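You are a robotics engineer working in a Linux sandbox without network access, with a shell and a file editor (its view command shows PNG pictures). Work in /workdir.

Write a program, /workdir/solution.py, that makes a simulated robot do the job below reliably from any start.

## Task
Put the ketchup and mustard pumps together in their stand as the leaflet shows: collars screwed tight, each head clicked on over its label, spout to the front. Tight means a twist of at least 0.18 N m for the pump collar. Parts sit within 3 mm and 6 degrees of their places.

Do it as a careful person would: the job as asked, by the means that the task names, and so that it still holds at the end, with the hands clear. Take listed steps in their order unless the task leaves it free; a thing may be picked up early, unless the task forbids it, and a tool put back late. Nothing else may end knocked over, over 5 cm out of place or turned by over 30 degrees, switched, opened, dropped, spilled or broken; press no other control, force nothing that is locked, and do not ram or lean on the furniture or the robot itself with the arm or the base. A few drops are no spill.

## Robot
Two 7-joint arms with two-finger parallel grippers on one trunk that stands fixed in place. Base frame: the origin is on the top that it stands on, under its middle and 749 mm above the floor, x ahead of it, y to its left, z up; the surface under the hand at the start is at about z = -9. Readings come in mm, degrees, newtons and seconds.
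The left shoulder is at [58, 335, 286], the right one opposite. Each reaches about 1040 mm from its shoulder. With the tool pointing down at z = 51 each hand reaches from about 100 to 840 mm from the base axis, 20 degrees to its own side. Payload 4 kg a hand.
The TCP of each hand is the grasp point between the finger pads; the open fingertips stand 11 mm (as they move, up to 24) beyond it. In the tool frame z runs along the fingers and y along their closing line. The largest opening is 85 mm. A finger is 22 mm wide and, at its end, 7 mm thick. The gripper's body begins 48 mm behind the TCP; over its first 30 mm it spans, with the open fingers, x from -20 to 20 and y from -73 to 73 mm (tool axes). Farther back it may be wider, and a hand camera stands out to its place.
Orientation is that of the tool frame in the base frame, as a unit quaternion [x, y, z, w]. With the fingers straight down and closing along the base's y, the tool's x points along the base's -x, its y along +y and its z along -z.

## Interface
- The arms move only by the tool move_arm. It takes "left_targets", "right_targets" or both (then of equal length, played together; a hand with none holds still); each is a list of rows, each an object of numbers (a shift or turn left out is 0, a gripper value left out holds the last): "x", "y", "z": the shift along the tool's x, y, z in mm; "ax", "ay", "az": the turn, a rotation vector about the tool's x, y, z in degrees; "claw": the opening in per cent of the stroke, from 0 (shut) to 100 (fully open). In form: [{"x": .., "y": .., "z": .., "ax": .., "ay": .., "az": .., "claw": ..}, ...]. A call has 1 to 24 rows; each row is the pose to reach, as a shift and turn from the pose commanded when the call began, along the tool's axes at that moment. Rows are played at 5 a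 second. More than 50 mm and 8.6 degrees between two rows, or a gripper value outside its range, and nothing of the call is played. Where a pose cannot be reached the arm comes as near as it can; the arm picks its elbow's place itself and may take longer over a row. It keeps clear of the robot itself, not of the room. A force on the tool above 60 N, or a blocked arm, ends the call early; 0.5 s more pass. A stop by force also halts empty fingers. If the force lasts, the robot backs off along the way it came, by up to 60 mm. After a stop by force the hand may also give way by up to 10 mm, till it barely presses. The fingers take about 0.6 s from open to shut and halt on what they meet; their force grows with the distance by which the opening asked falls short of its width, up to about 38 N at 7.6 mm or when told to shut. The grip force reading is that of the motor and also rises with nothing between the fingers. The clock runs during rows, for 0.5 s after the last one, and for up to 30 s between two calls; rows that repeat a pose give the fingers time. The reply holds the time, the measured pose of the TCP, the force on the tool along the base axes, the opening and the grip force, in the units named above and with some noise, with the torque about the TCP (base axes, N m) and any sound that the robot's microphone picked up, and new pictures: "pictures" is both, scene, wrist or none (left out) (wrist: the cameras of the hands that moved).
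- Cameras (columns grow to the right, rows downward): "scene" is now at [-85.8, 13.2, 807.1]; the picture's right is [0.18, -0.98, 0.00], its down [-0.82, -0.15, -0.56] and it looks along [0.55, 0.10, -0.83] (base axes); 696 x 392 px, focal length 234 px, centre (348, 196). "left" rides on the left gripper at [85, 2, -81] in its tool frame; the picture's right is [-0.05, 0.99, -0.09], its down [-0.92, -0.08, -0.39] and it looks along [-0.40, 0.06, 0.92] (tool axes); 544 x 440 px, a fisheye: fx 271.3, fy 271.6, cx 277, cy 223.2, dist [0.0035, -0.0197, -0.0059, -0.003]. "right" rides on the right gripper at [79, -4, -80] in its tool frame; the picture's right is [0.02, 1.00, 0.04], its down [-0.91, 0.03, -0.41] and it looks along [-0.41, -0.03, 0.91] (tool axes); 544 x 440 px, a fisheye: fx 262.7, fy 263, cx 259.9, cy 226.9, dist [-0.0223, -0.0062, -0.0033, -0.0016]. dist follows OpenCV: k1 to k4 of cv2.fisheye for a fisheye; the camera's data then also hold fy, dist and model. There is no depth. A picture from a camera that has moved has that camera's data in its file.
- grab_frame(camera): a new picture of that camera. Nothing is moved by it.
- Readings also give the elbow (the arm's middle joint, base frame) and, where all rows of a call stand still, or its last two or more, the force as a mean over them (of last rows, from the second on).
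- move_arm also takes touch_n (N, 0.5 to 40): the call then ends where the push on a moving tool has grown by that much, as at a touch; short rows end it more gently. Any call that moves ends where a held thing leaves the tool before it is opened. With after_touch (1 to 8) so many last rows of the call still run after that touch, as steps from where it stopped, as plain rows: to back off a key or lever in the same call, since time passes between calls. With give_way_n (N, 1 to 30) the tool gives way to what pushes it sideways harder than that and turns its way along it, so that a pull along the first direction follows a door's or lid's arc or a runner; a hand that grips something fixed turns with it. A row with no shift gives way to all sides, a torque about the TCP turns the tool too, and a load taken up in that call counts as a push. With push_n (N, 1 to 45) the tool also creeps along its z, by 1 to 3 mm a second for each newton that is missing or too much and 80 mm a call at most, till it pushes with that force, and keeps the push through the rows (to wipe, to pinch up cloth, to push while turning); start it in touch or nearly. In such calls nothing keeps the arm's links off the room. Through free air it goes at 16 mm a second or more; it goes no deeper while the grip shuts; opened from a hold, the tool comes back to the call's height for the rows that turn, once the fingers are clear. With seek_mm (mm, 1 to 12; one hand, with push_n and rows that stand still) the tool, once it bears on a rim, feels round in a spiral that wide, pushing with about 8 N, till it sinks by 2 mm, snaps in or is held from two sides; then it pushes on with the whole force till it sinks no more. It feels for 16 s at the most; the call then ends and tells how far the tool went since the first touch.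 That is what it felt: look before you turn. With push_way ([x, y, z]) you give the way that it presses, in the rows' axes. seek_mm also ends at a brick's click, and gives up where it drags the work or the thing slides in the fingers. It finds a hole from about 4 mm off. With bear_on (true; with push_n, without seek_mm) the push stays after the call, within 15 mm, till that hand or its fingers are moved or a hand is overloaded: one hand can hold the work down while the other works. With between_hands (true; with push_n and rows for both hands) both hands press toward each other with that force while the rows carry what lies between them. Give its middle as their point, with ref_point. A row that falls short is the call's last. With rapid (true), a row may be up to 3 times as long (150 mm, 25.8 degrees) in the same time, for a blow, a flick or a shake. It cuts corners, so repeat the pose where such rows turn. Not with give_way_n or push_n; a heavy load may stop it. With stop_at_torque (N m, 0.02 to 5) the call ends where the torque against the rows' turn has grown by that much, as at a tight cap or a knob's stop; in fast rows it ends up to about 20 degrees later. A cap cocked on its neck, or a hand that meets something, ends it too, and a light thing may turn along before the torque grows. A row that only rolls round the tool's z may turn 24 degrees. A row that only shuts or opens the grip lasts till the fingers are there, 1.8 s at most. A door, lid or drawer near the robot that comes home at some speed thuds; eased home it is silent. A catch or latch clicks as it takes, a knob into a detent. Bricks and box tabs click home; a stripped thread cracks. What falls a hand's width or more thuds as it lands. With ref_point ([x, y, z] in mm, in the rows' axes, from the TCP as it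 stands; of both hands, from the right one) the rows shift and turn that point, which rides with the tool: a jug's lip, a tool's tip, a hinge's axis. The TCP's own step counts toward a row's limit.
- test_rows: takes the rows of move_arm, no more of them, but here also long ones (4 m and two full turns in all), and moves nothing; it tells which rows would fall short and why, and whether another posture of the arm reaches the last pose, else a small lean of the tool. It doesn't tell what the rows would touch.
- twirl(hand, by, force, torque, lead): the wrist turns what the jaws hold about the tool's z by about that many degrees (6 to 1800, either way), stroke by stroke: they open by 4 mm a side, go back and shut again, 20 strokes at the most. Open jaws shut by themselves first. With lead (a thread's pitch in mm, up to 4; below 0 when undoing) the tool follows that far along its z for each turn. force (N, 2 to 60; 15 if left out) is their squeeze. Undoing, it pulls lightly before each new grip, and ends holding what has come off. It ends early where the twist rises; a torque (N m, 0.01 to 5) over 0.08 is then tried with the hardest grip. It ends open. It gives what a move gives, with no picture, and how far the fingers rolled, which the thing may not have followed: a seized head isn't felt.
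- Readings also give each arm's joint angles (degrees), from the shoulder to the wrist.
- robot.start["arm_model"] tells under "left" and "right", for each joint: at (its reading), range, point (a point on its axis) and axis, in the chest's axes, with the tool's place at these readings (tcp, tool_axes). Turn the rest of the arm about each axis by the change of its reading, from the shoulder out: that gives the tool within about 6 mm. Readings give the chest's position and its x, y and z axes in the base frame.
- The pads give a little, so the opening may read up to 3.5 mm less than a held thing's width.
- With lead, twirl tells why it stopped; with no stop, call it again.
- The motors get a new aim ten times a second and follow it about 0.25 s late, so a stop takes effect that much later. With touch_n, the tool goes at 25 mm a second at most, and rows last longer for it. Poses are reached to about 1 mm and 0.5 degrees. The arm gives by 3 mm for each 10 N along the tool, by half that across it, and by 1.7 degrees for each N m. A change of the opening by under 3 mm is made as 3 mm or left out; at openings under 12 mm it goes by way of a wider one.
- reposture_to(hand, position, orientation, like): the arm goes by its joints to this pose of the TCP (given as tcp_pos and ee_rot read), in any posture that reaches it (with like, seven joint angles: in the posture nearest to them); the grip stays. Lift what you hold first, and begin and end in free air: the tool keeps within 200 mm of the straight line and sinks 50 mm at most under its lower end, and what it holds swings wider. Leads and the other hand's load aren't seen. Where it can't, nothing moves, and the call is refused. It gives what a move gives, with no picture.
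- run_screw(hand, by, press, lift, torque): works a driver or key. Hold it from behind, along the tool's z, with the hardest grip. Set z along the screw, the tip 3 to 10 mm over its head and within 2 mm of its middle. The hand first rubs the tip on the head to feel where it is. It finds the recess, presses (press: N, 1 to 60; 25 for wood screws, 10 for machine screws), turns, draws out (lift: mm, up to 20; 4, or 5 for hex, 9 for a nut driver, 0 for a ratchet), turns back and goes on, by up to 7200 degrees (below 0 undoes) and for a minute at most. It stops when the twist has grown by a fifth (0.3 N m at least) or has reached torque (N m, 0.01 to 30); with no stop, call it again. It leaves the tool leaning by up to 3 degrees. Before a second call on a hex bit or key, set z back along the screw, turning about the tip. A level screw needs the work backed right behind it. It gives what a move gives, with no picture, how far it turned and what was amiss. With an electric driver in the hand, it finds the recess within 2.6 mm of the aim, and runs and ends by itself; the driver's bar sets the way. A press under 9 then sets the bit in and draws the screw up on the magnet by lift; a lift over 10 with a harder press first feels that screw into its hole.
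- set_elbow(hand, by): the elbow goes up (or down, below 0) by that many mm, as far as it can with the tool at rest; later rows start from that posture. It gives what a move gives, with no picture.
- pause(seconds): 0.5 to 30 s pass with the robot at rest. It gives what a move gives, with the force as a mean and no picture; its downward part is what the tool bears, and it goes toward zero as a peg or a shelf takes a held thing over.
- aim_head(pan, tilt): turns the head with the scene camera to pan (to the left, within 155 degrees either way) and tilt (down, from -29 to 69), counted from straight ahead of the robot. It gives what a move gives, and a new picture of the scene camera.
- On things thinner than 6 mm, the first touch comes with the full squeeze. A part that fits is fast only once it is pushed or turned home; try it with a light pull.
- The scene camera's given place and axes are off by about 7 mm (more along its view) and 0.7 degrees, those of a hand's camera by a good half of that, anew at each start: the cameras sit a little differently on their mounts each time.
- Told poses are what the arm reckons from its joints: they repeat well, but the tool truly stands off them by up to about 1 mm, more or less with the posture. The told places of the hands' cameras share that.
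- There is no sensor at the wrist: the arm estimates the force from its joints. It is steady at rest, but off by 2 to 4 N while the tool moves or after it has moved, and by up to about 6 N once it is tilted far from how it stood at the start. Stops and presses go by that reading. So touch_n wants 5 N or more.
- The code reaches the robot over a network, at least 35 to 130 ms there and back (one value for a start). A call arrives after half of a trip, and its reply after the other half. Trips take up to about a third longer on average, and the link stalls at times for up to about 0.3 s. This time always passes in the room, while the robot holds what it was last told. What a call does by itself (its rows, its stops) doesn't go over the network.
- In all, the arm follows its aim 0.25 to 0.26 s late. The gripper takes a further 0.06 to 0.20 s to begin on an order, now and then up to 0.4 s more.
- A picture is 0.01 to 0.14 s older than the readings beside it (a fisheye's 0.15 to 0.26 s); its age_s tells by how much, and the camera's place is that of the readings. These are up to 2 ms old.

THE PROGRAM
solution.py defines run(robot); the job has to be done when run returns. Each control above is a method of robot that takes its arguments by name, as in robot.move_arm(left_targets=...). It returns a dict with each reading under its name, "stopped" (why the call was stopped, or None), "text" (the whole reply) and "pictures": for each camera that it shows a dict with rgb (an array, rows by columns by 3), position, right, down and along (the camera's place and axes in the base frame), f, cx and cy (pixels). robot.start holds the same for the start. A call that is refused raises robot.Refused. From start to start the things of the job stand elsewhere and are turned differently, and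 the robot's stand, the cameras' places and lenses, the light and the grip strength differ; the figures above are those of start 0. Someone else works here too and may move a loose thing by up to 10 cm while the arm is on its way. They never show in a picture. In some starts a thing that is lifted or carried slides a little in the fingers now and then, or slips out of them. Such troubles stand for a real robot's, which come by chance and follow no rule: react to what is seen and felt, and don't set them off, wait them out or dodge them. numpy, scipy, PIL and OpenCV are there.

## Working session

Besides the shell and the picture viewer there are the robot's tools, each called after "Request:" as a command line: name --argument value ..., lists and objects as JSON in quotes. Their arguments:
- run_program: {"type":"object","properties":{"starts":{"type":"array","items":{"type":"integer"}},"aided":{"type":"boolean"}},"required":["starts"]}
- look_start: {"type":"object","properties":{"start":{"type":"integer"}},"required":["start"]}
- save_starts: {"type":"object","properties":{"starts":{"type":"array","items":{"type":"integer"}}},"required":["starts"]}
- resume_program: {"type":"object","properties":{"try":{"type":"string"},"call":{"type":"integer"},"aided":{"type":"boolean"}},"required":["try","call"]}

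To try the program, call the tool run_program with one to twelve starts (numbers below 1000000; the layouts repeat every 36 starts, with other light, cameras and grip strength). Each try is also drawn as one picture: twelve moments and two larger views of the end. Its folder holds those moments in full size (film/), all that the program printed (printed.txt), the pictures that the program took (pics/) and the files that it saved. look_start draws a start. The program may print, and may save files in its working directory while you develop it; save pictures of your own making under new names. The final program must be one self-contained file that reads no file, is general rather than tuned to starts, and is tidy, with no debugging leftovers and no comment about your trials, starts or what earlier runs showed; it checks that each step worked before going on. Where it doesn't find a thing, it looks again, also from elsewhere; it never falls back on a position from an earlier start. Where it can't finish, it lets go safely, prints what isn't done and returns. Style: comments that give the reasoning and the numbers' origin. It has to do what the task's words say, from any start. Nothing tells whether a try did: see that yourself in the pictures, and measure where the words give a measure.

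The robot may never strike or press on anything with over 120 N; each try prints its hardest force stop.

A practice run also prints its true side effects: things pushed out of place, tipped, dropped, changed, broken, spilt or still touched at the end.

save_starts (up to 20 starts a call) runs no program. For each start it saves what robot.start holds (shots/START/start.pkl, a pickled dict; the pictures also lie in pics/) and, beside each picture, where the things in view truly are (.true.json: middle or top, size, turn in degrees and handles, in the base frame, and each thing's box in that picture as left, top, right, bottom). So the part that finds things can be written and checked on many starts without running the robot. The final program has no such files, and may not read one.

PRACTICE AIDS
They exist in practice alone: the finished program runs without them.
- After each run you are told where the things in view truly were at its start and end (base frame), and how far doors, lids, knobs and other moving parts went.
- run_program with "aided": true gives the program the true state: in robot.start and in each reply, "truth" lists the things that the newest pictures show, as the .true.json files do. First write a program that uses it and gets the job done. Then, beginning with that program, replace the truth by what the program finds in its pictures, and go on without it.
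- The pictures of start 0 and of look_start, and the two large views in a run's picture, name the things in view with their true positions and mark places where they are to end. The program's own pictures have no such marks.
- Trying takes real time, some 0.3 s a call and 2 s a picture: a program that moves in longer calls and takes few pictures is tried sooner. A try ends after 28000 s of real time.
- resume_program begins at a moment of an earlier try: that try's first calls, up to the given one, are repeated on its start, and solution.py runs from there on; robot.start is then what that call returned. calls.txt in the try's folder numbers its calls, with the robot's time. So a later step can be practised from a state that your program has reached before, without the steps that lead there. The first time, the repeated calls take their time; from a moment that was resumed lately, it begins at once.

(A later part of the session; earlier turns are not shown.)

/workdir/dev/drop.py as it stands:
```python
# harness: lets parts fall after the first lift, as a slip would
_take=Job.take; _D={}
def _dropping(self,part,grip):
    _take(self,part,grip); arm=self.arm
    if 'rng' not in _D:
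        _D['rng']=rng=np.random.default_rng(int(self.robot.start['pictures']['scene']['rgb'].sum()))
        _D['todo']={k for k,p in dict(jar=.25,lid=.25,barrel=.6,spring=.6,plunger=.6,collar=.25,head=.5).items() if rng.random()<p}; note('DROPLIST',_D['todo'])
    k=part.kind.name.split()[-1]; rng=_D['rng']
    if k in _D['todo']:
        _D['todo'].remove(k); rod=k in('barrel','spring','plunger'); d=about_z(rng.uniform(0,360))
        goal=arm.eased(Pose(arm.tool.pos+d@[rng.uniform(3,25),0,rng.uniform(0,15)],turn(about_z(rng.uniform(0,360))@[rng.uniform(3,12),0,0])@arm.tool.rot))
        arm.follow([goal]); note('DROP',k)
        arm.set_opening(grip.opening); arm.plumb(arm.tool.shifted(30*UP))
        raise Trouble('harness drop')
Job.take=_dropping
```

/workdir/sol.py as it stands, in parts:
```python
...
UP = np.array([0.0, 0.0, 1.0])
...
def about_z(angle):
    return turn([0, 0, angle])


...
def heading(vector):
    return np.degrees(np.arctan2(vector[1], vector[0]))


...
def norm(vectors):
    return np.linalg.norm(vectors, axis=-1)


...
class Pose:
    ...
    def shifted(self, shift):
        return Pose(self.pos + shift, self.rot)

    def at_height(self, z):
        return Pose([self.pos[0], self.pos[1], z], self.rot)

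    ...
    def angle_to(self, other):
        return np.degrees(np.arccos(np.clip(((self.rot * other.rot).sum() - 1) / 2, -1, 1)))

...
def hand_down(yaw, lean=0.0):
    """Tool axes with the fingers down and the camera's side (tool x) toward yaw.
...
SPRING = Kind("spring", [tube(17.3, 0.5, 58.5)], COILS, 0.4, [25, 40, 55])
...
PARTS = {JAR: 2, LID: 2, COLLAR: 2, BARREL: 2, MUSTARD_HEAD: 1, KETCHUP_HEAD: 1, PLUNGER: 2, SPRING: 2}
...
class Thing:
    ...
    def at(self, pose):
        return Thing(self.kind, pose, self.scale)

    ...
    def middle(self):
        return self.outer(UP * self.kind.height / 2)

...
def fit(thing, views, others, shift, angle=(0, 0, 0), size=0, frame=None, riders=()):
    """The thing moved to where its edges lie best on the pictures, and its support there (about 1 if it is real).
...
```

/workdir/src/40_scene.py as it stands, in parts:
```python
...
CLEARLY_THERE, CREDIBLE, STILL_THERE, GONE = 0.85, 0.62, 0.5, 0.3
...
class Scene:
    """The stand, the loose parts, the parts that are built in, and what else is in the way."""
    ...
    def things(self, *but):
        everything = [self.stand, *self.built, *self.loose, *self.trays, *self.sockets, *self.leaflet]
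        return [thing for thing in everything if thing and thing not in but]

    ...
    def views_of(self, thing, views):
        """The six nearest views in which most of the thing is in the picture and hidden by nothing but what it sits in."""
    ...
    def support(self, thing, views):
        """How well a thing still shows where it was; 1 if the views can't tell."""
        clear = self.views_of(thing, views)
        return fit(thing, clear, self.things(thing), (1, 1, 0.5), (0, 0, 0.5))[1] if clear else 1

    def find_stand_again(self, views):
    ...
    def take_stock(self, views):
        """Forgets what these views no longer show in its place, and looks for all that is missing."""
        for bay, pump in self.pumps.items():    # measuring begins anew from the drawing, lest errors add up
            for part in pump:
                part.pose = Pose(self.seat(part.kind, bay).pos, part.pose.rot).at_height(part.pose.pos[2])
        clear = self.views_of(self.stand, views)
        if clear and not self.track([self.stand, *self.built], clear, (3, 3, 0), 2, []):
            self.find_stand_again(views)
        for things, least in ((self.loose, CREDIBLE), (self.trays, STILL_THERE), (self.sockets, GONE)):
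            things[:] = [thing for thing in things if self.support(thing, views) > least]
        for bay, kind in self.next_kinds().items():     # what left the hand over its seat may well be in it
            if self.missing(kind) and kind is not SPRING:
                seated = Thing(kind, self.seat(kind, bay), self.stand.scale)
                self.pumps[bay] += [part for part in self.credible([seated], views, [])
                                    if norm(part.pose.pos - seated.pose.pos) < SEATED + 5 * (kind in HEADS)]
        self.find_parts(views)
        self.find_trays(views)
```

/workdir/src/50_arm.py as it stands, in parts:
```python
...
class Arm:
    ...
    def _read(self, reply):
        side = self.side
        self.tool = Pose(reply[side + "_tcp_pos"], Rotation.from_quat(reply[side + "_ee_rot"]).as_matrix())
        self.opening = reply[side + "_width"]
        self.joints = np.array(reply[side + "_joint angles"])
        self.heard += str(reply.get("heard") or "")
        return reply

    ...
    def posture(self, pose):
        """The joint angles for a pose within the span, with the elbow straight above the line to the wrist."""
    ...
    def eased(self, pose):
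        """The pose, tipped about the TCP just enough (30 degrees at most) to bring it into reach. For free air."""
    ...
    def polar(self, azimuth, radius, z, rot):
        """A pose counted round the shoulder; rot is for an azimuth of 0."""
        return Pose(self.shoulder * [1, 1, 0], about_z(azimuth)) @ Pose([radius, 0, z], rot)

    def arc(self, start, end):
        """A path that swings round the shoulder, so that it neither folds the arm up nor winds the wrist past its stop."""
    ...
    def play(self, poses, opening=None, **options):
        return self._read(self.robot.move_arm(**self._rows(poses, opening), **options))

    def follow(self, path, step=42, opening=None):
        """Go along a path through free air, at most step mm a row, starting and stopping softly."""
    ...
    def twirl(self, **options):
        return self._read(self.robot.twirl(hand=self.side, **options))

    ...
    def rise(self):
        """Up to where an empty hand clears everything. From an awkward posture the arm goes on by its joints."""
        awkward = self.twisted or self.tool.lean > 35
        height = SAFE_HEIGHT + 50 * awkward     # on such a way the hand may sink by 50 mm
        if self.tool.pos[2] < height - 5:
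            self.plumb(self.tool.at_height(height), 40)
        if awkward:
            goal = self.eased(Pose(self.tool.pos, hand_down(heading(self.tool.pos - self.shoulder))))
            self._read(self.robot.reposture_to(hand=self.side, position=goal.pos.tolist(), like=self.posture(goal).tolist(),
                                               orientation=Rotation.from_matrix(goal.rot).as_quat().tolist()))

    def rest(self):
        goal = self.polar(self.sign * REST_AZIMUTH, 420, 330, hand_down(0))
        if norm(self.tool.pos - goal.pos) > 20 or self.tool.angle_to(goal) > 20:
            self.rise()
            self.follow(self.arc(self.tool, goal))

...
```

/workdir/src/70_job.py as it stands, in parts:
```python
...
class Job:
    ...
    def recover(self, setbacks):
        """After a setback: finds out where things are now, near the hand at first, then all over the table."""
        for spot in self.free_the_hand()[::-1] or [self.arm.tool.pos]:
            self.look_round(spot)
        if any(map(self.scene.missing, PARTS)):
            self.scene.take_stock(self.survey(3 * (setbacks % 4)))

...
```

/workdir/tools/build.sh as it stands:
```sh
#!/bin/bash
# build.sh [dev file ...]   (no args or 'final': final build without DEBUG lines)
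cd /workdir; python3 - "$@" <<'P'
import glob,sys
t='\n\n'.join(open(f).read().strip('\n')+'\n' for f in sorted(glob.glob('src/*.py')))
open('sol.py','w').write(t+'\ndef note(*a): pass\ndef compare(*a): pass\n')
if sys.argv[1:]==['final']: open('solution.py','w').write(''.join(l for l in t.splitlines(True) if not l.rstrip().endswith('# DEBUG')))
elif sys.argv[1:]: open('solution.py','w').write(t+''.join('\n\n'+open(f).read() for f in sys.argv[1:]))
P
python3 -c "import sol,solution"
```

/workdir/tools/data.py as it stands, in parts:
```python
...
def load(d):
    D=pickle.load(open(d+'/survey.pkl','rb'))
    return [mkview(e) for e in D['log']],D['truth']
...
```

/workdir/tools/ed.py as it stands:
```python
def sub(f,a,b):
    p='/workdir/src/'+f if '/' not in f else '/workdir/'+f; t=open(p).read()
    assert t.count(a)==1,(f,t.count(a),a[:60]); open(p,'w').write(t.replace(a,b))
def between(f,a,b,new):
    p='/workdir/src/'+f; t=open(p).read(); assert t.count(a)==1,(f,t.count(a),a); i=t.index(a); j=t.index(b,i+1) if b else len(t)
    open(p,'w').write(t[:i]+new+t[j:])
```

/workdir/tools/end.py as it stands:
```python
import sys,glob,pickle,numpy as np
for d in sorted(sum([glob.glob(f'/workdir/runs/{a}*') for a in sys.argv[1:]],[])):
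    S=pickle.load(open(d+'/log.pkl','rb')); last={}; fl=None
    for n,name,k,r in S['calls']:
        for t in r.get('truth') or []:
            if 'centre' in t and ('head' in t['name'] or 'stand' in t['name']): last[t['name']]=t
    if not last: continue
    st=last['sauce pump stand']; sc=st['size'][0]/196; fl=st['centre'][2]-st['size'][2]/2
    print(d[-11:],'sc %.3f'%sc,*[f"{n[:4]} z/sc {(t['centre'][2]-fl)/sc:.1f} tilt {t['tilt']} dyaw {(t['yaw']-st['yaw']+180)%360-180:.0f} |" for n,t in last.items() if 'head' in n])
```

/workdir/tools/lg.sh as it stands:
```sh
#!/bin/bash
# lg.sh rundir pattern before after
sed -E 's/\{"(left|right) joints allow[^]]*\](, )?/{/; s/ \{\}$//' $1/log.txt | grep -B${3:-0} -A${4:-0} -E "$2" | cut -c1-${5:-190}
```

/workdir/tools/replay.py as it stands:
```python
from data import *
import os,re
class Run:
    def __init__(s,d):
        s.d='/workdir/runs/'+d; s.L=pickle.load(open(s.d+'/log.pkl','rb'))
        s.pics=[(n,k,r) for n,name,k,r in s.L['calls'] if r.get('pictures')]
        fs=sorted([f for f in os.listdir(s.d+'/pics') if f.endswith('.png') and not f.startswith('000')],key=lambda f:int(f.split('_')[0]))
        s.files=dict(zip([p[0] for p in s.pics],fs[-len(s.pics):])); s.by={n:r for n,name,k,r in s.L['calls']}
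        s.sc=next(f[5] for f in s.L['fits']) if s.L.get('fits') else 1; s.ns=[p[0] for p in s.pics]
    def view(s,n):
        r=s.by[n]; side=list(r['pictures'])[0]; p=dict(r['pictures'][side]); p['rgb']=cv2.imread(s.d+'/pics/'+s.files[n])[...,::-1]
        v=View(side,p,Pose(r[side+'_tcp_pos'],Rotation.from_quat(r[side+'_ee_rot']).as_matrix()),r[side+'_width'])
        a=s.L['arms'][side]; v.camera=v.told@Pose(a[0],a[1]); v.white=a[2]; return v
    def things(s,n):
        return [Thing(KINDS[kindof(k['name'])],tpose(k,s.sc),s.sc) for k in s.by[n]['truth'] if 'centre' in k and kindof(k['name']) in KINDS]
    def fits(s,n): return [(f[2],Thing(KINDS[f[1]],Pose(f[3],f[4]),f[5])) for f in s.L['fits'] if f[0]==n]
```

```bash
cd /workdir; cat > /tmp/a.py <<'E'
import sys; sys.path.insert(0,'/workdir/tools')
from replay import *
rng=np.random.default_rng(1)
for s,ns in ((37,(400,403)),(39,(437,)),(39,(485,488)),(40,(522,)),(40,(543,546))):
    R=Run(f'023_start{s}'); th=[t for l,t in R.fits(ns[0]) if t.kind is SPRING][0]
    k=min((k for k in R.by[ns[0]]['truth'] if 'spring' in k['name'] and 'centre' in k),key=lambda k:norm(th.middle-k['centre']))
    th=th.at(th.pose.shifted(k['centre']-th.middle)); F=about_z(heading(th.pose.rot[:,2]))
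    for _ in range(2):
        t=th.at(th.pose.shifted(rng.normal(size=3)*(2,2,1))); V=[]; o=''
        for n in ns:
            V.append(R.view(n)); t,a=fit(t,V[-1:],[],(2,2,0),2*t.turning); t,b=fit(t,V,[],(1,1,.5),1.2*t.turning); o+=f' | {a:.2f} {b:.2f} {((t.middle-k["centre"])@F).round(1)} tilt {t.pose.tilt:.0f} ang {t.pose.angle_to(th.pose):.0f}'
        print(s,o)
E
python3 /tmp/a.py | head -30;  time python3 tools/fallen.py barrel,plunger,spring,collar,jar,mustard,ketchup $(cd runs; ls -d 020_* 023_*) 2>&1 | sed 's/ 0  false//g' | tail -20 | cut -c1-270
```

```text
37  | 1.39 1.37 [-0.1  0.5  0.3] tilt 88 ang 1 | 0.62 1.01 [-0.4  0.4  0. ] tilt 90 ang 2
37  | 1.42 1.39 [-0.   0.5  0.4] tilt 88 ang 1 | 0.65 0.99 [-0.1  0.4  0.1] tilt 89 ang 2
39  | 0.80 0.84 [-0.6  1.1  0.3] tilt 90 ang 3
39  | 0.80 0.80 [-0.6  1.1  0.5] tilt 90 ang 3
39  | 1.12 1.10 [ 0.  -1.  -0.6] tilt 87 ang 1 | 0.84 0.93 [ 1.5 -0.7 -0.7] tilt 89 ang 1
39  | 1.12 1.11 [-0.1 -1.  -0.4] tilt 87 ang 1 | 0.84 0.94 [ 1.4 -0.8 -0.5] tilt 90 ang 1
40  | 1.50 1.53 [-0.7  0.7 -0.1] tilt 88 ang 2
40  | 1.49 1.50 [0.3 2.1 0.9] tilt 88 ang 2
40  | 0.59 0.78 [-2.  -1.1 -0. ] tilt 87 ang 1 | 0.58 0.71 [-3.7  0.  -0. ] tilt 88 ang 3
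40  | 0.65 0.69 [ 1.8 -1.   0.1] tilt 86 ang 1 | 0.58 0.64 [-0.7 -0.   0. ] tilt 85 ang 3
020_start11 26v | barr  | plun  | spri  | coll (0.34, 475, -807, 22) | jar (0.48, 680, 786, 24) | must (0.29, 125, 126, 14) | ketc (0.26, 556, -398, 10)
020_start16 26v | barr (0.65, 628, -751, 5) | plun (0.42, 239, -665, 0) | spri (0.26, 70, -288, -3) | coll (0.6, 814, 737, 19) | jar (0.52, 383, 734, 15) | must (0.32, 108, 97, 10) | ketc 
020_start17 26v | barr  | plun (0.58, 615, -820, 2) | spri  | coll (0.32, 109, -364, 21) | jar (0.4, 456, -919, 23) | must (0.33, 384, -70, 12) | ketc (0.32, 384, -69, 11)
020_start18 26v | barr (0.56, 452, -906, 11) | plun (0.52, 414, 850, 0) | spri (0.01, 653, -809, 4) | coll (0.26, 119, 302, 11) | jar (0.6, 958, 410, 21) | must (0.34, 688, -73, 13) | ketc (0.31, 405, 44, 12)
020_start19 26v | barr  | plun  | spri  | coll (0.49, 967, 415, 17) | jar (0.41, 418, 744, 25) | must (0.26, 411, -871, 14) | ketc (0.26, 411, -871, 13)
020_start36 26v | barr (0.5, 196, -565, 8) | plun (0.5, 981, -226, -5) | spri (0.5, 161, -541, 5) | coll (0.83, 526, -797, 14) | jar (0.53, 564, -844, 16) | must (0.41, 522, -213, 7) | ketc (0.26, -40, -321, 0)
020_start43 26v | barr (0.66, 152, 563, 6) | plun (0.45, 448, 756, 0) | spri (0.1, 452, 749, 4) | coll (0.3, 922, 601, 9) | jar (0.58, 411, 736, 24) | must (0.37, 596, -331, 7) | ketc (0.28, 109, -284, 6)
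020_start49 26v | barr (0.5, 224, -600, 7) | plun (0.62, 406, 807, 0) | spri (0.11, 233, -602, 2) | coll  | jar (0.32, 996, 314, 53) | must (0.3, 391, -307, 10) | ketc (0.27, 705, 334, 6)
023_start37 26v | barr  | plun (0.34, 951, 532, 10) | spri (0.17, 28, 26, 7) | coll (0.24, 535, -827, 20) | jar (0.41, 525, -906, 26) | must (0.22, 686, -403, 12) | ketc (0.28, 686, -402, 5)
023_start38 26v | barr  | plun (0.42, 393, 857, 5) | spri  | coll (0.33, 105, -361, 23) | jar (0.32, 989, 366, 55) | must (0.29, 477, 582, 18) | ketc (0.28, 477, 582, 18)
023_start39 26v | barr  | plun (0.39, 659, -739, 2) | spri (0.16, 171, -661, 4) | coll (0.49, 851, 741, 17) | jar (0.41, 494, 895, 23) | must (0.24, 730, -345, 4) | ketc 
023_start40 26v | barr  | plun (0.53, 585, -843, 3) | spri  | coll  | jar (0.43, 626, 809, 48) | must (0.29, 507, 566, 9) | ketc (0.27, 116, -298, 10)
023_start42 26v | barr (0.58, 237, -627, 13) | plun (0.41, 1013, -462, 8) | spri (0.1, 230, -631, 9) | coll (0.24, 583, 240, 14) | jar (0.47, 444, 781, 25) | must (0.3, 682, 337, 10) | ketc (0.27, -56, -159, 19)
023_start44 26v | barr  | plun (0.4, 957, -220, 1) | spri (0.23, 70, -293, 0) | coll (0.23, 738, -171, 17) | jar (0.43, 660, 807, 23) | must (0.27, 398, -873, 7) | ketc (0.27, 398, -873, 7)
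real	4m2.677s
user	7m54.412s
sys	0m1.362s
```

```bash
cd /workdir; tools/lg.sh runs/023_start38 "found no way" 14 0 200 | head -16; python3 - <<'E'
import pickle
L=pickle.load(open('runs/023_start38/log.pkl','rb'))
for n,name,k,r in L['calls'][-7:]: print(n,name,r['right_tcp_pos'],r['right_ee_rot'],r['right_joint angles'],r['right_elbow'])
E
tail -8 runs/023_start38/calls.txt; grep -c repo runs/023_*/log.txt runs/020_*/log.txt | tr '\n' ' '
```

```text
    credible spring [(([478., 332., 4.]), 88, (0.65)), (([479., 333., 3.]), 83, (0.59)), (([386., 443., 6.]), 90, (0.7)), (([387., 443., 8.]), 91, (0.59))]
    credible tray [(([532., 463., -3.]), 0, (1.05))]
    credible tray socket [(([574., 400., 8.]), 0, (0.96))]
    credible tray socket [(([635., 400., 3.]), 0, (0.93)), (([572., 465., 3.]), 0, (0.65))]
    credible tray socket [(([635., 401., 3.]), 0, (1.13)), (([573., 400., 3.]), 0, (0.58))]
    PLAN spring right ketchup head cost 8.1 lean 51/40 width 18 open 32
457 578.0 l move 12  [373.1, 613.6, 328.9] w 85.1 F [0.2, 0.2, 1.0] 
459 582.6 r move 18  [695.7, -86.9, 331.6] w 32.5 F [-0.2, 0.2, -1.0] 
461 586.9 r move 18  [387.0, 471.3, 330.5] w 32.5 F [0.3, -0.6, -1.7] 
463 588.8 r move 6  [388.1, 471.0, 167.1] w 32.5 F [0.2, 1.1, 0.2] 
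464 589.6 r move 1 {'pictures': 'wrist'} [387.7, 471.0, 166.6] w 32.5 F [0.0, 1.0, 0.6] 
    spring x1 0.49 moved [-4.5 0.3 0. ] err [-99.4 173.8 2.4] yaw 0.0 tilt 90.6/78
    SETBACK the spring is not where it should be
466 591.7 r move 7  [387.7, 470.0, 365.4] w 32.5 F [-0.5, -0.7, -2.9] 
    SETBACK it found no way there; nothing moved
    SETBACK it found no way there; nothing moved
455 move_arm [378.3, -615.3, 331.0] [0.935, -0.356, 0.0, 0.002] [-32.0, 16.0, 13.5, 83.4, -3.5, 80.9, 3.8] [157.1, -397.1, 690.0]
457 move_arm [378.3, -615.2, 331.0] [0.935, -0.356, 0.0, 0.002] [-32.0, 16.0, 13.5, 83.4, -3.5, 80.9, 3.8] [157.1, -397.1, 690.0]
459 move_arm [695.7, -86.9, 331.6] [0.925, 0.284, 0.241, -0.075] [10.1, 32.8, -13.1, 65.2, -0.1, 54.3, 14.8] [284.0, -295.9, 639.9]
461 move_arm [387.0, 471.3, 330.5] [0.637, 0.642, 0.3, -0.304] [50.9, 56.2, -31.2, 37.5, 1.8, 44.5, 31.1] [284.1, -64.1, 522.1]
463 move_arm [388.1, 471.0, 167.1] [0.635, 0.643, 0.302, -0.302] [47.2, 64.6, -33.8, 53.5, 2.2, 22.8, 38.0] [321.9, -56.9, 470.3]
464 move_arm [387.7, 471.0, 166.6] [0.636, 0.643, 0.301, -0.302] [47.3, 64.6, -33.7, 53.5, 2.2, 22.9, 37.9] [321.0, -56.1, 470.0]
466 move_arm [387.7, 470.0, 365.4] [0.636, 0.643, 0.302, -0.301] [52.4, 55.7, -30.2, 31.3, 2.1, 50.4, 30.2] [276.0, -60.0, 525.1]
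459 582.6 s move_arm
460 582.7 s test_rows
461 586.9 s move_arm
462 587.0 s test_rows
463 588.8 s move_arm
464 589.6 s move_arm
465 589.7 s test_rows
466 591.7 s move_arm
runs/023_start37/log.txt:1 runs/023_start38/log.txt:3 runs/023_start39/log.txt:4 runs/023_start40/log.txt:3 runs/023_start42/log.txt:6 runs/023_start44/log.txt:7 runs/020_start11/log.txt:1 runs/020_start16/log.txt:2 runs/020_start17/log.txt:8 runs/020_start18/log.txt:1 runs/020_start19/log.txt:2 runs/020_start36/log.txt:1 runs/020_start43/log.txt:2 runs/020_start49/log.txt:0 
```

```bash
cd /workdir/tools && python3 - <<'E'
from ed import *
between('50_arm.py','''        if awkward:
            goal''','    def rest(', '''        if awkward:
            out = (self.tool.pos - self.shoulder)[:2]
            goal = self.eased(self.polar(heading(out), min(norm(out), 600), self.tool.pos[2], hand_down(0)))
            try:
                self._read(self.robot.reposture_to(hand=self.side, like=self.posture(goal).tolist(), position=goal.pos.tolist(),
                                                   orientation=Rotation.from_matrix(goal.rot).as_quat().tolist()))
            except self.robot.Refused:
                self.follow(self.arc(self.tool, goal))

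''')
sub('40_scene.py','''        for things, least in ((self.loose, CREDIBLE), (self.trays, STILL_THERE), (self.sockets, GONE)):
            things[:] = [thing for thing in things if self.support(thing, views) > least]
''','''        for things, least in ((self.loose, STILL_THERE), (self.trays, STILL_THERE), (self.sockets, GONE)):
            # A table's edge can pass for a fallen part, so a doubtful one has to win the search again.
            things[:] = [thing for thing in things if self.support(thing, views) > (CLEARLY_THERE if thing.fallen else least)]
''')
sub('70_job.py','''        if any(map(self.scene.missing, PARTS)):
            self.scene.take_stock(''','''        if any(map(self.scene.missing, PARTS)) or setbacks % 3 == 0:
            self.scene.take_stock(''')
E
cd ..; git log 2>/dev/null | head -1; tools/lg.sh runs/023_start38 "DROP lid" 0 26 210 | grep -v "^[0-9]"; python3 - <<'E'
import sys; sys.path.insert(0,'/workdir/tools')
from replay import *
R=Run('023_start38'); ns=[n for n in R.ns if 191<=n<=200]; V=[R.view(n) for n in ns]; print([v.camera.pos.round() for v in V])
T={tuple(t.middle.round()):t for n in ns for t in R.things(n)}.values(); S=Scene(); S.loose=list(T)
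for t in T: print(t.kind.name,t.middle.round(),len(S.views_of(t,V)),round(S.support(t,V),2),end='; ')
E
```

```text
    DROP lid
    SETBACK harness drop
    stand x3 0.86 moved [-0.5 -0.6 0. ] err [-0.5 1. -0.4] yaw -0.3 tilt 0.0/0
    credible lid []
    credible lid []
    credible lid [(([496., 433., 8.]), 0, (0.94))]
    credible spring []
    credible spring [(([728., 477., 1.]), 90, (0.87)), (([728., 457., 1.]), 91, (0.88)), (([727., 491., -0.]), 90, (0.89)), (([728., 443., 1.]), 90, (0.87)), (([728., 429., 1.]), 90, (0.85)), (([729., 429., -1.
    credible tray [(([532., 463., -4.]), 0, (1.13))]
    credible tray socket [(([573., 400., 8.]), 0, (1.14)), (([635., 403., 9.]), 0, (0.55))]
    credible tray socket [(([635., 400., 3.]), 0, (0.93)), (([573., 399., 3.]), 0, (0.73)), (([572., 464., 3.]), 0, (0.79))]
    credible tray socket [(([635., 401., 2.]), 0, (1.2)), (([573., 398., 3.]), 0, (0.7))]
    PLAN lid left mustard head cost 0.2 lean 0/0 width 36 open 50
[array([485., 349., 397.]), array([445., 514., 396.]), array([571., 600., 398.]), array([634., 324., 396.])]
jar [489. 136.  49.] 4 0.88; lid [489. -57.   9.] 2 0.87; barrel [647.  14.  53.] 1 0.83; spring [591. -94.  26.] 1 0.56; plunger [ 617. -211.   45.] 0 1; jar [490. 235.  49.] 4 0.93; lid [497. 432.   9.] 4 0.93; barrel [670. 322.  53.] 2 1.12; spring [509. 326.  22.] 4 1.12; plunger [572. 463.  45.] 4 0.99; collar [ 645. -107.    9.] 0 1; ketchup head [ 554. -178.   16.] 0 1; collar [620. 462.   9.] 4 0.97; mustard head [552. 592.   6.] 4 1.0; stand [490. 185.  22.] 3 0.86; 
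```

```bash
cd /workdir/tools && python3 - <<'E'
from ed import *
sub('40_scene.py','((self.loose, STILL_THERE), (self.trays','((self.loose, CREDIBLE), (self.trays')
sub('40_scene.py','''        return fit(thing, clear, self.things(thing), (1, 1, 0.5), (0, 0, 0.5))[1] if clear else 1
''','''        if len(clear) < min(len(views), 2):
            return 1
        return fit(thing, clear, self.things(thing), (1, 1, 0.5), (0, 0, 0.5))[1]
''')
E
cd ..; python3 tools/end.py 023 | grep -E "t37|t40"; for s in 37 40; do tools/lg.sh runs/023_start$s "set in .* head" 2 8 120 | grep -E "push_n|set in" | sed -E 's/ w .* F / /; s/move 8 //'; grep press_home runs/023_start$s/log.txt; done; tools/lg.sh runs/023_start40 "PLAN spring left None" 0 9 150;  tools/lg.sh runs/023_start44 "DROP spring" 3 4 150
```

```text
023_start37 sc 1.015 ketc z/sc 178.3 tilt 1 dyaw 0 | must z/sc 178.3 tilt 1 dyaw -1 |
023_start40 sc 0.959 ketc z/sc 178.3 tilt 1 dyaw 0 | must z/sc 178.3 tilt 1 dyaw 0 |
645 953.6 r {'push_n': 16} [422.9, -3.5, 202.1] [0.4, -0.9, 16.7] 
646 955.8 r {'push_n': 4} [422.1, -3.9, 202.1] [1.8, 0.2, 4.3] 
    set in mustard head (0, 0) short 5.6 let_go 0.0 True
647 957.9 r {'push_n': 22} [422.8, -2.9, 201.3] [1.1, -2.0, 21.5] 
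648 960.1 r {'push_n': 27} [422.9, -3.1, 200.8] [1.3, -1.5, 26.7] 
649 962.3 r {'push_n': 32} [423.2, -2.8, 196.0] [0.6, 0.5, 32.0] {'heard': 'snap'}
650 964.4 r {'push_n': 32} [422.9, -3.0, 195.9] [1.0, 1.0, 31.4] 
651 966.7 r {'push_n': 4} [420.3, -5.8, 196.3] [5.7, 3.4, 3.0] 
704 1027.3 r {'push_n': 16} [490.6, -76.6, 202.1] [-1.2, -0.9, 15.8] 
705 1029.5 r {'push_n': 4} [488.7, -77.0, 202.3] [2.1, 0.2, 3.8] 
    set in ketchup head (0, 0) short 4.7 let_go 0.0 True
706 1031.8 r {'push_n': 22} [490.3, -76.1, 200.9] [1.4, -1.6, 21.2] 
707 1034.0 r {'push_n': 27} [490.1, -76.1, 196.6] [1.4, -0.1, 26.4] {'heard': 'snap'}
708 1036.1 r {'push_n': 27} [489.6, -76.2, 196.6] [2.8, -0.6, 26.8] 
709 1038.3 r {'push_n': 4} [487.5, -77.5, 197.3] [6.7, 1.7, 4.3] 
    press_home 0.9 True
    press_home 1.0 True
814 1097.9 l {'push_n': 16} [473.9, 224.0, 184.1] [-1.2, 0.8, 16.0] 
815 1100.0 l {'push_n': 4} [472.3, 225.0, 184.3] [1.7, -0.4, 3.9] 
    set in mustard head (0, 0) short 3.5 let_go 0.0 True
816 1102.2 l {'push_n': 22} [474.0, 223.7, 179.8] [-1.8, 1.5, 22.2] {'heard': 'snap'}
817 1104.3 l {'push_n': 22} [473.7, 225.0, 179.7] [0.2, -1.1, 21.8] 
818 1106.5 l {'push_n': 4} [470.7, 225.5, 180.3] [2.6, -0.6, 3.3] 
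873 1170.6 r {'push_n': 16} [470.1, 129.3, 187.5] [-1.0, -1.6, 14.9] 
874 1172.8 r {'push_n': 4} [469.3, 127.7, 187.7] [0.5, -0.3, 4.4] 
    set in ketchup head (0, 0) short 5.5 let_go 0.0 True
875 1174.9 r {'push_n': 22} [469.9, 129.0, 186.6] [-1.3, -1.9, 22.3] 
876 1177.1 r {'push_n': 27} [470.3, 128.4, 182.2] [0.5, -1.0, 27.1] {'heard': 'snap'}
877 1179.2 r {'push_n': 27} [470.0, 128.6, 182.1] [1.2, -0.8, 27.7] 
878 1181.4 r {'push_n': 4} [467.9, 126.4, 182.6] [3.4, 1.8, 4.0] 
    press_home -0.3 True
    press_home 0.3 True
    PLAN spring left None cost 6.4 lean 1/90 width 17 open 31
516 596.3 l move 7  [593.7, -14.3, 257.2] w 31.2 F [0.8, 1.6, 0.2] 
518 597.9 l move 5  [593.8, -13.7, 165.5] w 31.2 F [-0.2, 0.1, 1.5] 
519 598.7 l move 1 {'pictures': 'wrist'} [593.8, -13.9, 165.9] w 31.2 F [-0.3, 0.1, 1.6] 
    spring x1 0.51 moved [-0.4 0.1 -0. ] err [210.8 17.9 4.7] yaw 0.0 tilt 89.3/90
    spring x1 0.51 moved [-0. 0. 0.] err [210.8 18. 4.7] yaw 0.0 tilt 89.3/90
521 600.6 l move 6  [592.7, -14.8, 52.7] w 31.2 F [0.8, 0.3, 0.7] 
522 601.4 l move 1 {'pictures': 'wrist'} [592.6, -14.7, 52.7] w 31.2 F [0.8, 0.4, 0.6] 
    spring x1 0.39 moved [ 1.9 1.2 -0. ] err [212.7 19.2 4.7] yaw 0.0 tilt 89.5/90
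    SETBACK the spring is not where it should be
358 469.5 l move 2  [379.1, 335.1, 62.1] w 17.2 F [-0.1, 0.7, 2.0] 
360 471.3 l move 5  [378.9, 334.8, 93.8] w 17.2 F [0.1, -0.3, -1.0] 
362 472.6 l move 3  [369.6, 318.4, 101.5] w 17.2 F [1.1, 1.9, 0.3] 
    DROP spring
363 474.1 l move 2  [369.7, 318.5, 101.4] w 31.2 F [1.1, 1.9, 0.3] {'heard': 'thud'}
365 475.6 l move 4  [369.5, 318.6, 131.7] w 31.2 F [-0.7, 0.7, 0.1] 
    SETBACK harness drop
366 477.1 l move 2  [369.5, 318.6, 131.6] w 0.0 F [-0.7, 0.8, 0.0] 
```

```bash
cd /workdir/tools && python3 - <<'E'
from ed import *
between('50_arm.py','''        start = self.tool

        def push(force):''','    def twirl(', '''        start, drifts = self.tool, []

        def push(force, aside=(0, 0, 0)):
            drifts.append(self.tool.pos - start.pos)
            self.play([start.shifted(aside).at_height(self.tool.pos[2])] * 8, push_n=force, push_way=(-UP @ self.tool.rot).tolist())

        for force in forces:
            push(force)
            if "snap" in self.heard:
                push(force)     # the snap may have come in the last moment
                break
            if start.pos[2] - self.tool.pos[2] > 8:     # a catch takes within 6 mm
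                break
        lowest = self.tool.pos[2]
        # A push stays after its call and would throw the next rows off. As it eases, the arm springs back inward.
        push(4, sum(drifts) + self.tool.pos - start.pos)
        return lowest

''')
E
cd ..; tools/build.sh dev/log.py dev/drop.py
```

```text
(no output)
```

Request:
run_program --starts '[38,39,41,42,45,46,48]' --aided true

```text
start 38: the program ran to its end; ended at 1394 s after 1038 calls; force stops 0; side effects: sp barrel1 on the floor; picture: runs/024_start38/film.png
truly, at the start (base frame, mm): sauce jar middle [461.0, -156.0, 46.0], turned 62.0 degrees; pump lid middle [489.0, -57.0, 9.0], turned 64.0 degrees; pump barrel middle [647.0, 14.0, 53.0], turned 64.0 degrees; pump spring middle [591.0, -94.0, 26.0], turned 174.0 degrees; pump plunger middle [617.0, -211.0, 45.0], turned -116.0 degrees; sauce jar middle [468.0, 509.0, 46.0], turned -79.0 degrees; pump lid middle [482.0, 424.0, 9.0], turned -86.0 degrees; pump barrel middle [670.0, 322.0, 53.0], turned -91.0 degrees; pump spring middle [509.0, 326.0, 22.0], turned 165.0 degrees; pump plunger middle [572.0, 463.0, 45.0], turned -15.0 degrees; pump collar middle [645.0, -107.0, 9.0], turned -91.0 degrees; ketchup pump head middle [591.0, -183.0, 14.0], turned 82.0 degrees; pump collar middle [620.0, 462.0, 9.0], turned -74.0 degrees; mustard pump head middle [517.0, 607.0, 6.0], turned -114.0 degrees; sauce pump leaflet middle [231.0, -59.0, 123.0], turned 86.0 degrees; sauce pump stand middle [490.0, 185.0, 22.0], turned 90.0 degrees
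truly, at the end (base frame, mm): sauce jar middle [489.0, 136.0, 49.0], turned 90.0 degrees; pump lid middle [488.0, 135.0, 105.0], turned 90.0 degrees; pump barrel middle [489.0, 135.0, 69.0], turned 65.0 degrees; pump spring middle [592.0, -94.0, 26.0], turned 174.0 degrees; pump plunger middle [617.0, -211.0, 45.0], turned -116.0 degrees; sauce jar middle [491.0, 235.0, 49.0], turned -91.0 degrees; pump lid middle [491.0, 235.0, 105.0], turned -91.0 degrees; pump spring middle [509.0, 326.0, 22.0], turned 165.0 degrees; pump plunger middle [572.0, 463.0, 45.0], turned -15.0 degrees; pump collar middle [645.0, -107.0, 9.0], turned -91.0 degrees; ketchup pump head middle [591.0, -183.0, 14.0], turned 82.0 degrees; pump collar middle [620.0, 462.0, 9.0], turned -74.0 degrees; mustard pump head middle [517.0, 607.0, 6.0], turned -114.0 degrees; mustard pump tray middle [533.0, 463.0, 6.0], turned 91.0 degrees
Setback: harness drop.
Setback: harness drop.
Setback: no barrel is in sight and in reach.
Setback: no barrel is in sight and in reach.
Setback: the barrel is not where it should be.
Setback: no barrel is in sight and in reach.
Setback: the barrel is not where it should be.
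Setback: no barrel is in sight and in reach.
Setback: the barrel is not where it should be.
Setback: no barrel is in sight and in reach.
Not done: building in the mustard pump's barrel; building in the ketchup pump's spring; building in the mustard pump's spring; building in the ketchup pump's plunger; building in the mustard pump's plunger; building in the ketchup pump's collar; building in the mustard pump's collar; building in the ketchup pump's head; building in the mustard pump's head.

start 39: the program ran to its end; ended at 1093 s after 761 calls; force stops 0; side effects: none; picture: runs/024_start39/film.png
truly, at the start (base frame, mm): sauce jar middle [696.0, -297.0, 45.0], turned -46.0 degrees; pump lid middle [631.0, -230.0, 10.0], turned 119.0 degrees; pump barrel middle [507.0, -211.0, 51.0], turned -124.0 degrees; pump spring middle [521.0, -270.0, 22.0], turned -40.0 degrees; pump plunger middle [719.0, -185.0, 44.0], turned 91.0 degrees; sauce jar middle [177.0, 270.0, 41.0], turned -35.0 degrees; pump lid middle [247.0, 17.0, 10.0], turned 137.0 degrees; pump barrel middle [134.0, 79.0, 55.0], turned -95.0 degrees; pump spring middle [106.0, 189.0, 22.0], turned 161.0 degrees; pump plunger middle [278.0, 121.0, 44.0], turned 108.0 degrees; pump collar middle [764.0, -146.0, 10.0], turned 30.0 degrees; ketchup pump head middle [784.0, -208.0, 15.0], turned 139.0 degrees; pump collar middle [332.0, 152.0, 10.0], turned 2.0 degrees; mustard pump head middle [245.0, 181.0, 15.0], turned 140.0 degrees; mustard pump tray middle [254.0, 92.0, 8.0], turned 140.0 degrees; sauce pump stand middle [428.0, -89.0, 22.0], turned 133.0 degrees
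truly, at the end (base frame, mm): sauce jar middle [397.0, -53.0, 48.0], turned -48.0 degrees; pump lid middle [459.0, -122.0, 100.0], turned 133.0 degrees; pump plunger middle [460.0, -122.0, 116.0], turned 103.0 degrees; sauce jar middle [460.0, -122.0, 48.0], turned 133.0 degrees; pump lid middle [397.0, -53.0, 100.0], turned 133.0 degrees; pump plunger middle [397.0, -53.0, 116.0], turned 88.0 degrees; pump collar middle [459.0, -122.0, 115.0], turned 17.0 degrees; ketchup pump head middle [487.0, -98.0, 165.0], turned 132.0 degrees; pump collar middle [397.0, -53.0, 115.0], turned -36.0 degrees; mustard pump head middle [424.0, -28.0, 165.0], turned 132.0 degrees; sauce pump leaflet middle [463.0, -540.0, 120.0], turned 123.0 degrees
Setback: harness drop.
Setback: harness drop.
Both pumps are put together.

start 41: the program ran to its end; ended at 1659 s after 1199 calls; force stops 0; side effects: none; picture: runs/024_start41/film.png
truly, at the start (base frame, mm): sauce jar middle [682.0, -306.0, 50.0], turned 118.0 degrees; pump lid middle [593.0, -238.0, 13.0], turned -52.0 degrees; pump barrel middle [482.0, -236.0, 57.0], turned 37.0 degrees; pump spring middle [314.0, 172.0, 30.0], turned -64.0 degrees; pump plunger middle [692.0, -225.0, 49.0], turned -96.0 degrees; sauce jar middle [204.0, 138.0, 50.0], turned -24.0 degrees; pump lid middle [275.0, 69.0, 13.0], turned -46.0 degrees; pump barrel middle [179.0, 314.0, 57.0], turned -152.0 degrees; pump spring middle [75.0, 145.0, 26.0], turned 18.0 degrees; pump plunger middle [785.0, -187.0, 49.0], turned 92.0 degrees; pump collar middle [751.0, -158.0, 13.0], turned 112.0 degrees; ketchup pump head middle [849.0, -280.0, 10.0], turned -4.0 degrees; pump collar middle [363.0, 194.0, 13.0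], turned -61.0 degrees; mustard pump head middle [289.0, 240.0, 18.0], turned 132.0 degrees; sauce pump leaflet middle [380.0, -459.0, 125.0], turned 150.0 degrees; sauce pump stand middle [416.0, -77.0, 26.0], turned 139.0 degrees
truly, at the end (base frame, mm): sauce jar middle [454.0, -109.0, 53.0], turned 139.0 degrees; pump lid middle [453.0, -110.0, 109.0], turned -41.0 degrees; pump barrel middle [453.0, -110.0, 73.0], turned 54.0 degrees; pump spring middle [332.0, 200.0, 16.0], turned -7.0 degrees; pump plunger middle [692.0, -225.0, 49.0], turned -96.0 degrees; sauce jar middle [380.0, -44.0, 53.0], turned -41.0 degrees; pump lid middle [380.0, -45.0, 109.0], turned -41.0 degrees; pump barrel middle [380.0, -44.0, 73.0], turned 168.0 degrees; pump plunger middle [785.0, -187.0, 49.0], turned 92.0 degrees; pump collar middle [751.0, -158.0, 13.0], turned 112.0 degrees; ketchup pump head middle [849.0, -280.0, 10.0], turned -4.0 degrees; pump collar middle [364.0, 194.0, 13.0], turned -61.0 degrees; mustard pump head middle [289.0, 240.0, 18.0], turned 131.0 degrees; sauce pump leaflet middle [380.0, -459.0, 125.0], turned 150.0 degrees
Setback: the lid is not where it should be.
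Setback: harness drop.
Setback: harness drop.
Setback: no spring is in sight and in reach.
Setback: no spring is in sight and in reach.
Setback: no spring is in sight and in reach.
Setback: no spring is in sight and in reach.
Setback: no spring is in sight and in reach.
Setback: no spring is in sight and in reach.
Setback: no spring is in sight and in reach.
Setback: no spring is in sight and in reach.
Not done: building in the ketchup pump's spring; building in the mustard pump's plunger; building in the ketchup pump's plunger; building in the mustard pump's collar; building in the ketchup pump's collar; building in the mustard pump's head; building in the ketchup pump's head.

start 42: the program ran to its end; ended at 2551 s after 1791 calls; force stops 0; side effects: none; picture: runs/024_start42/film.png
truly, at the start (base frame, mm): sauce jar middle [495.0, -343.0, 50.0], turned -107.0 degrees; pump lid middle [538.0, -232.0, 16.0], turned -110.0 degrees; pump barrel middle [557.0, -152.0, 57.0], turned -171.0 degrees; pump spring middle [406.0, -216.0, 28.0], turned -124.0 degrees; pump plunger middle [619.0, -298.0, 49.0], turned 130.0 degrees; sauce jar middle [466.0, 346.0, 50.0], turned -75.0 degrees; pump lid middle [506.0, 242.0, 16.0], turned -96.0 degrees; pump barrel middle [481.0, 438.0, 57.0], turned -74.0 degrees; pump spring middle [371.0, 268.0, 28.0], turned 120.0 degrees; pump plunger middle [560.0, 304.0, 49.0], turned -17.0 degrees; pump collar middle [666.0, -329.0, 16.0], turned -58.0 degrees; ketchup pump head middle [620.0, -389.0, 20.0], turned 74.0 degrees; pump collar middle [613.0, 328.0, 16.0], turned 151.0 degrees; mustard pump head middle [591.0, 368.0, 20.0], turned 104.0 degrees; sauce pump stand middle [486.0, 6.0,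 28.0], turned 94.0 degrees; sauce pump leaflet middle [259.0, -310.0, 125.0], turned 105.0 degrees
truly, at the end (base frame, mm): sauce jar middle [490.0, -40.0, 53.0], turned -85.0 degrees; pump lid middle [490.0, -40.0, 105.0], turned -85.0 degrees; pump plunger middle [490.0, -40.0, 121.0], turned 165.0 degrees; sauce jar middle [483.0, 53.0, 53.0], turned -86.0 degrees; pump lid middle [484.0, 53.0, 105.0], turned -86.0 degrees; pump plunger middle [484.0, 53.0, 121.0], turned -65.0 degrees; pump collar middle [484.0, 53.0, 120.0], turned 145.0 degrees; ketchup pump head middle [527.0, -38.0, 170.0], turned 93.0 degrees; pump collar middle [490.0, -40.0, 120.0], turned -156.0 degrees; mustard pump head middle [618.0, 83.0, 13.0], turned -24.0 degrees; sauce pump leaflet middle [259.0, -310.0, 125.0], turned 105.0 degrees
Setback: harness drop.
Setback: harness drop.
Setback: the right arm did not get through: stopped in row 5 (right hand): the held thing left the tool; the commanded pose is now the measured one.
Setback: harness drop.
Setback: harness drop.
Setback: no spring is in sight and in reach.
Setback: the plunger is not where it should be.
Setback: harness drop.
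Setback: the plunger lay so that it has to be put down and gripped anew.
Setback: harness drop.
Setback: the mustard head is not where it should be.
Setback: the mustard head is not where it should be.
Setback: the mustard head lay so that it has to be put down and gripped anew.
Setback: the fingers met something on their way to the mustard head.
Setback: the fingers met something on their way to the mustard head.
Setback: the mustard head is not where it should be.
Setback: the mustard head is not where it should be.
Setback: the fingers missed the mustard head.
Setback: the mustard head lay so that it has to be put down and gripped anew.
Setback: the mustard head is not where it should be.
Not done: building in the mustard pump's head.

start 45: the program ran to its end; ended at 1026 s after 711 calls; force stops 0; side effects: none; picture: runs/024_start45/film.png
truly, at the start (base frame, mm): sauce jar middle [481.0, -181.0, 44.0], turned -103.0 degrees; pump lid middle [480.0, -75.0, 9.0], turned 54.0 degrees; pump barrel middle [652.0, 38.0, 50.0], turned -43.0 degrees; pump spring middle [588.0, -92.0, 25.0], turned 42.0 degrees; pump plunger middle [560.0, -149.0, 43.0], turned -178.0 degrees; sauce jar middle [464.0, 503.0, 44.0], turned 90.0 degrees; pump lid middle [481.0, 405.0, 9.0], turned -92.0 degrees; pump barrel middle [528.0, 592.0, 50.0], turned 167.0 degrees; pump spring middle [569.0, 441.0, 25.0], turned 83.0 degrees; pump plunger middle [592.0, 413.0, 43.0], turned -108.0 degrees; pump collar middle [614.0, -153.0, 9.0], turned 179.0 degrees; ketchup pump head middle [555.0, -244.0, 9.0], turned -31.0 degrees; pump collar middle [627.0, 453.0, 9.0], turned -23.0 degrees; mustard pump head middle [594.0, 505.0, 14.0], turned 91.0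 degrees; sauce pump leaflet middle [177.0, -40.0, 124.0], turned 94.0 degrees; ketchup pump tray middle [532.0, -126.0, 7.0], turned 85.0 degrees
truly, at the end (base frame, mm): sauce jar middle [494.0, 130.0, 47.0], turned -90.0 degrees; pump lid middle [495.0, 224.0, 99.0], turned 90.0 degrees; pump plunger middle [495.0, 130.0, 115.0], turned -147.0 degrees; sauce jar middle [494.0, 223.0, 47.0], turned 90.0 degrees; pump lid middle [494.0, 130.0, 99.0], turned -89.0 degrees; pump collar middle [494.0, 130.0, 114.0], turned 56.0 degrees; ketchup pump head middle [531.0, 130.0, 164.0], turned 90.0 degrees; pump collar middle [495.0, 224.0, 114.0], turned 121.0 degrees; mustard pump head middle [532.0, 224.0, 164.0], turned 91.0 degrees; mustard pump tray middle [532.0, 441.0, 7.0], turned 91.0 degrees
Setback: harness drop.
Both pumps are put together.

start 46: the program ran to its end; ended at 2142 s after 1515 calls; force stops 0; side effects: none; picture: runs/024_start46/film.png
truly, at the start (base frame, mm): sauce jar middle [629.0, -352.0, 46.0], turned -37.0 degrees; pump lid middle [551.0, -269.0, 9.0], turned -73.0 degrees; pump barrel middle [510.0, -191.0, 52.0], turned 151.0 degrees; pump spring middle [635.0, -114.0, 22.0], turned 61.0 degrees; pump plunger middle [659.0, -248.0, 45.0], turned -56.0 degrees; sauce jar middle [178.0, 193.0, 46.0], turned -52.0 degrees; pump lid middle [240.0, 1.0, 5.0], turned -59.0 degrees; pump barrel middle [241.0, 141.0, 56.0], turned -154.0 degrees; pump spring middle [449.0, 125.0, 22.0], turned -126.0 degrees; pump plunger middle [287.0, 217.0, 45.0], turned 141.0 degrees; pump collar middle [703.0, -221.0, 9.0], turned 127.0 degrees; ketchup pump head middle [727.0, -392.0, 6.0], turned -31.0 degrees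; pump collar middle [332.0, 227.0, 9.0], turned 129.0 degrees; mustard pump head middle [270.0, 287.0, 14.0], turned 126.0 degrees; mustard pump tray middle [255.0, 195.0, 7.0], turned 126.0 degrees; sauce pump stand middle [411.0, -81.0, 22.0], turned 129.0 degrees
truly, at the end (base frame, mm): sauce jar middle [380.0, -43.0, 48.0], turned -51.0 degrees; pump lid middle [443.0, -119.0, 103.0], turned -51.0 degrees; pump plunger middle [379.0, -43.0, 120.0], turned -158.0 degrees; sauce jar middle [443.0, -119.0, 48.0], turned -51.0 degrees; pump lid middle [379.0, -43.0, 103.0], turned -51.0 degrees; pump plunger middle [444.0, -119.0, 120.0], turned 123.0 degrees; pump collar middle [443.0, -119.0, 119.0], turned 1.0 degrees; ketchup pump head middle [474.0, -95.0, 171.0], turned 128.0 degrees; pump collar middle [379.0, -43.0, 119.0], turned -111.0 degrees; mustard pump head middle [340.0, 56.0, 5.0], turned -113.0 degrees; sauce pump leaflet middle [413.0, -480.0, 120.0], turned 141.0 degrees
Setback: harness drop.
Setback: the plunger lay so that it has to be put down and gripped anew.
Setback: the fingers missed the plunger.
Setback: the fingers missed the plunger.
Setback: the fingers missed the plunger.
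Setback: the fingers missed the plunger.
Setback: the fingers missed the plunger.
Setback: the plunger lay so that it has to be put down and gripped anew.
Setback: harness drop.
Setback: the mustard head is not where it should be.
Setback: the fingers missed the mustard head.
Setback: the right arm did not get through: stopped in row 6 (right hand): the held thing left the tool; the commanded pose is now the measured one.
Setback: no mustard head is in sight and in reach.
Setback: the mustard head is not where it should be.
Setback: no mustard head is in sight and in reach.
Setback: the fingers missed the mustard head.
Setback: the mustard head is not where it should be.
Not done: building in the mustard pump's head.

start 48: the program ran to its end; ended at 2000 s after 1408 calls; force stops 0; side effects: none; picture: runs/024_start48/film.png
truly, at the start (base frame, mm): sauce jar middle [660.0, -321.0, 46.0], turned -34.0 degrees; pump lid middle [471.0, -186.0, 5.0], turned 135.0 degrees; pump barrel middle [539.0, -113.0, 53.0], turned 121.0 degrees; pump spring middle [641.0, -5.0, 22.0], turned -69.0 degrees; pump plunger middle [679.0, -186.0, 45.0], turned -110.0 degrees; sauce jar middle [165.0, 158.0, 46.0], turned 124.0 degrees; pump lid middle [260.0, 121.0, 9.0], turned 135.0 degrees; pump barrel middle [377.0, 170.0, 53.0], turned 169.0 degrees; pump spring middle [367.0, 258.0, 26.0], turned 117.0 degrees; pump plunger middle [260.0, 227.0, 45.0], turned -107.0 degrees; pump collar middle [717.0, -141.0, 9.0], turned -139.0 degrees; ketchup pump head middle [767.0, -224.0, 14.0], turned 142.0 degrees; pump collar middle [314.0, 280.0, 9.0], turned -102.0 degrees; mustard pump head middle [216.0, 285.0, 14.0], turned 149.0 degrees; sauce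 pump stand middle [407.0, -37.0, 22.0], turned 136.0 degrees; ketchup pump tray middle [673.0, -236.0, 7.0], turned 142.0 degrees
truly, at the end (base frame, mm): sauce jar middle [372.0, -1.0, 49.0], turned -44.0 degrees; pump lid middle [444.0, -71.0, 105.0], turned 136.0 degrees; pump plunger middle [445.0, -70.0, 122.0], turned -101.0 degrees; sauce jar middle [444.0, -71.0, 49.0], turned 136.0 degrees; pump lid middle [372.0, -1.0, 105.0], turned 136.0 degrees; pump plunger middle [372.0, 0.0, 122.0], turned -122.0 degrees; pump collar middle [372.0, -1.0, 120.0], turned 123.0 degrees; ketchup pump head middle [472.0, -42.0, 174.0], turned 136.0 degrees; pump collar middle [444.0, -71.0, 120.0], turned 80.0 degrees; mustard pump head middle [400.0, 27.0, 174.0], turned 136.0 degrees; sauce pump leaflet middle [424.0, -486.0, 117.0], turned 129.0 degrees
Setback: harness drop.
Setback: harness drop.
Setback: no spring is in sight and in reach.
Setback: no spring is in sight and in reach.
Setback: no spring is in sight and in reach.
Setback: no spring is in sight and in reach.
Setback: no spring is in sight and in reach.
Setback: the spring lay so that it has to be put down and gripped anew.
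Setback: harness drop.
Both pumps are put together.
```

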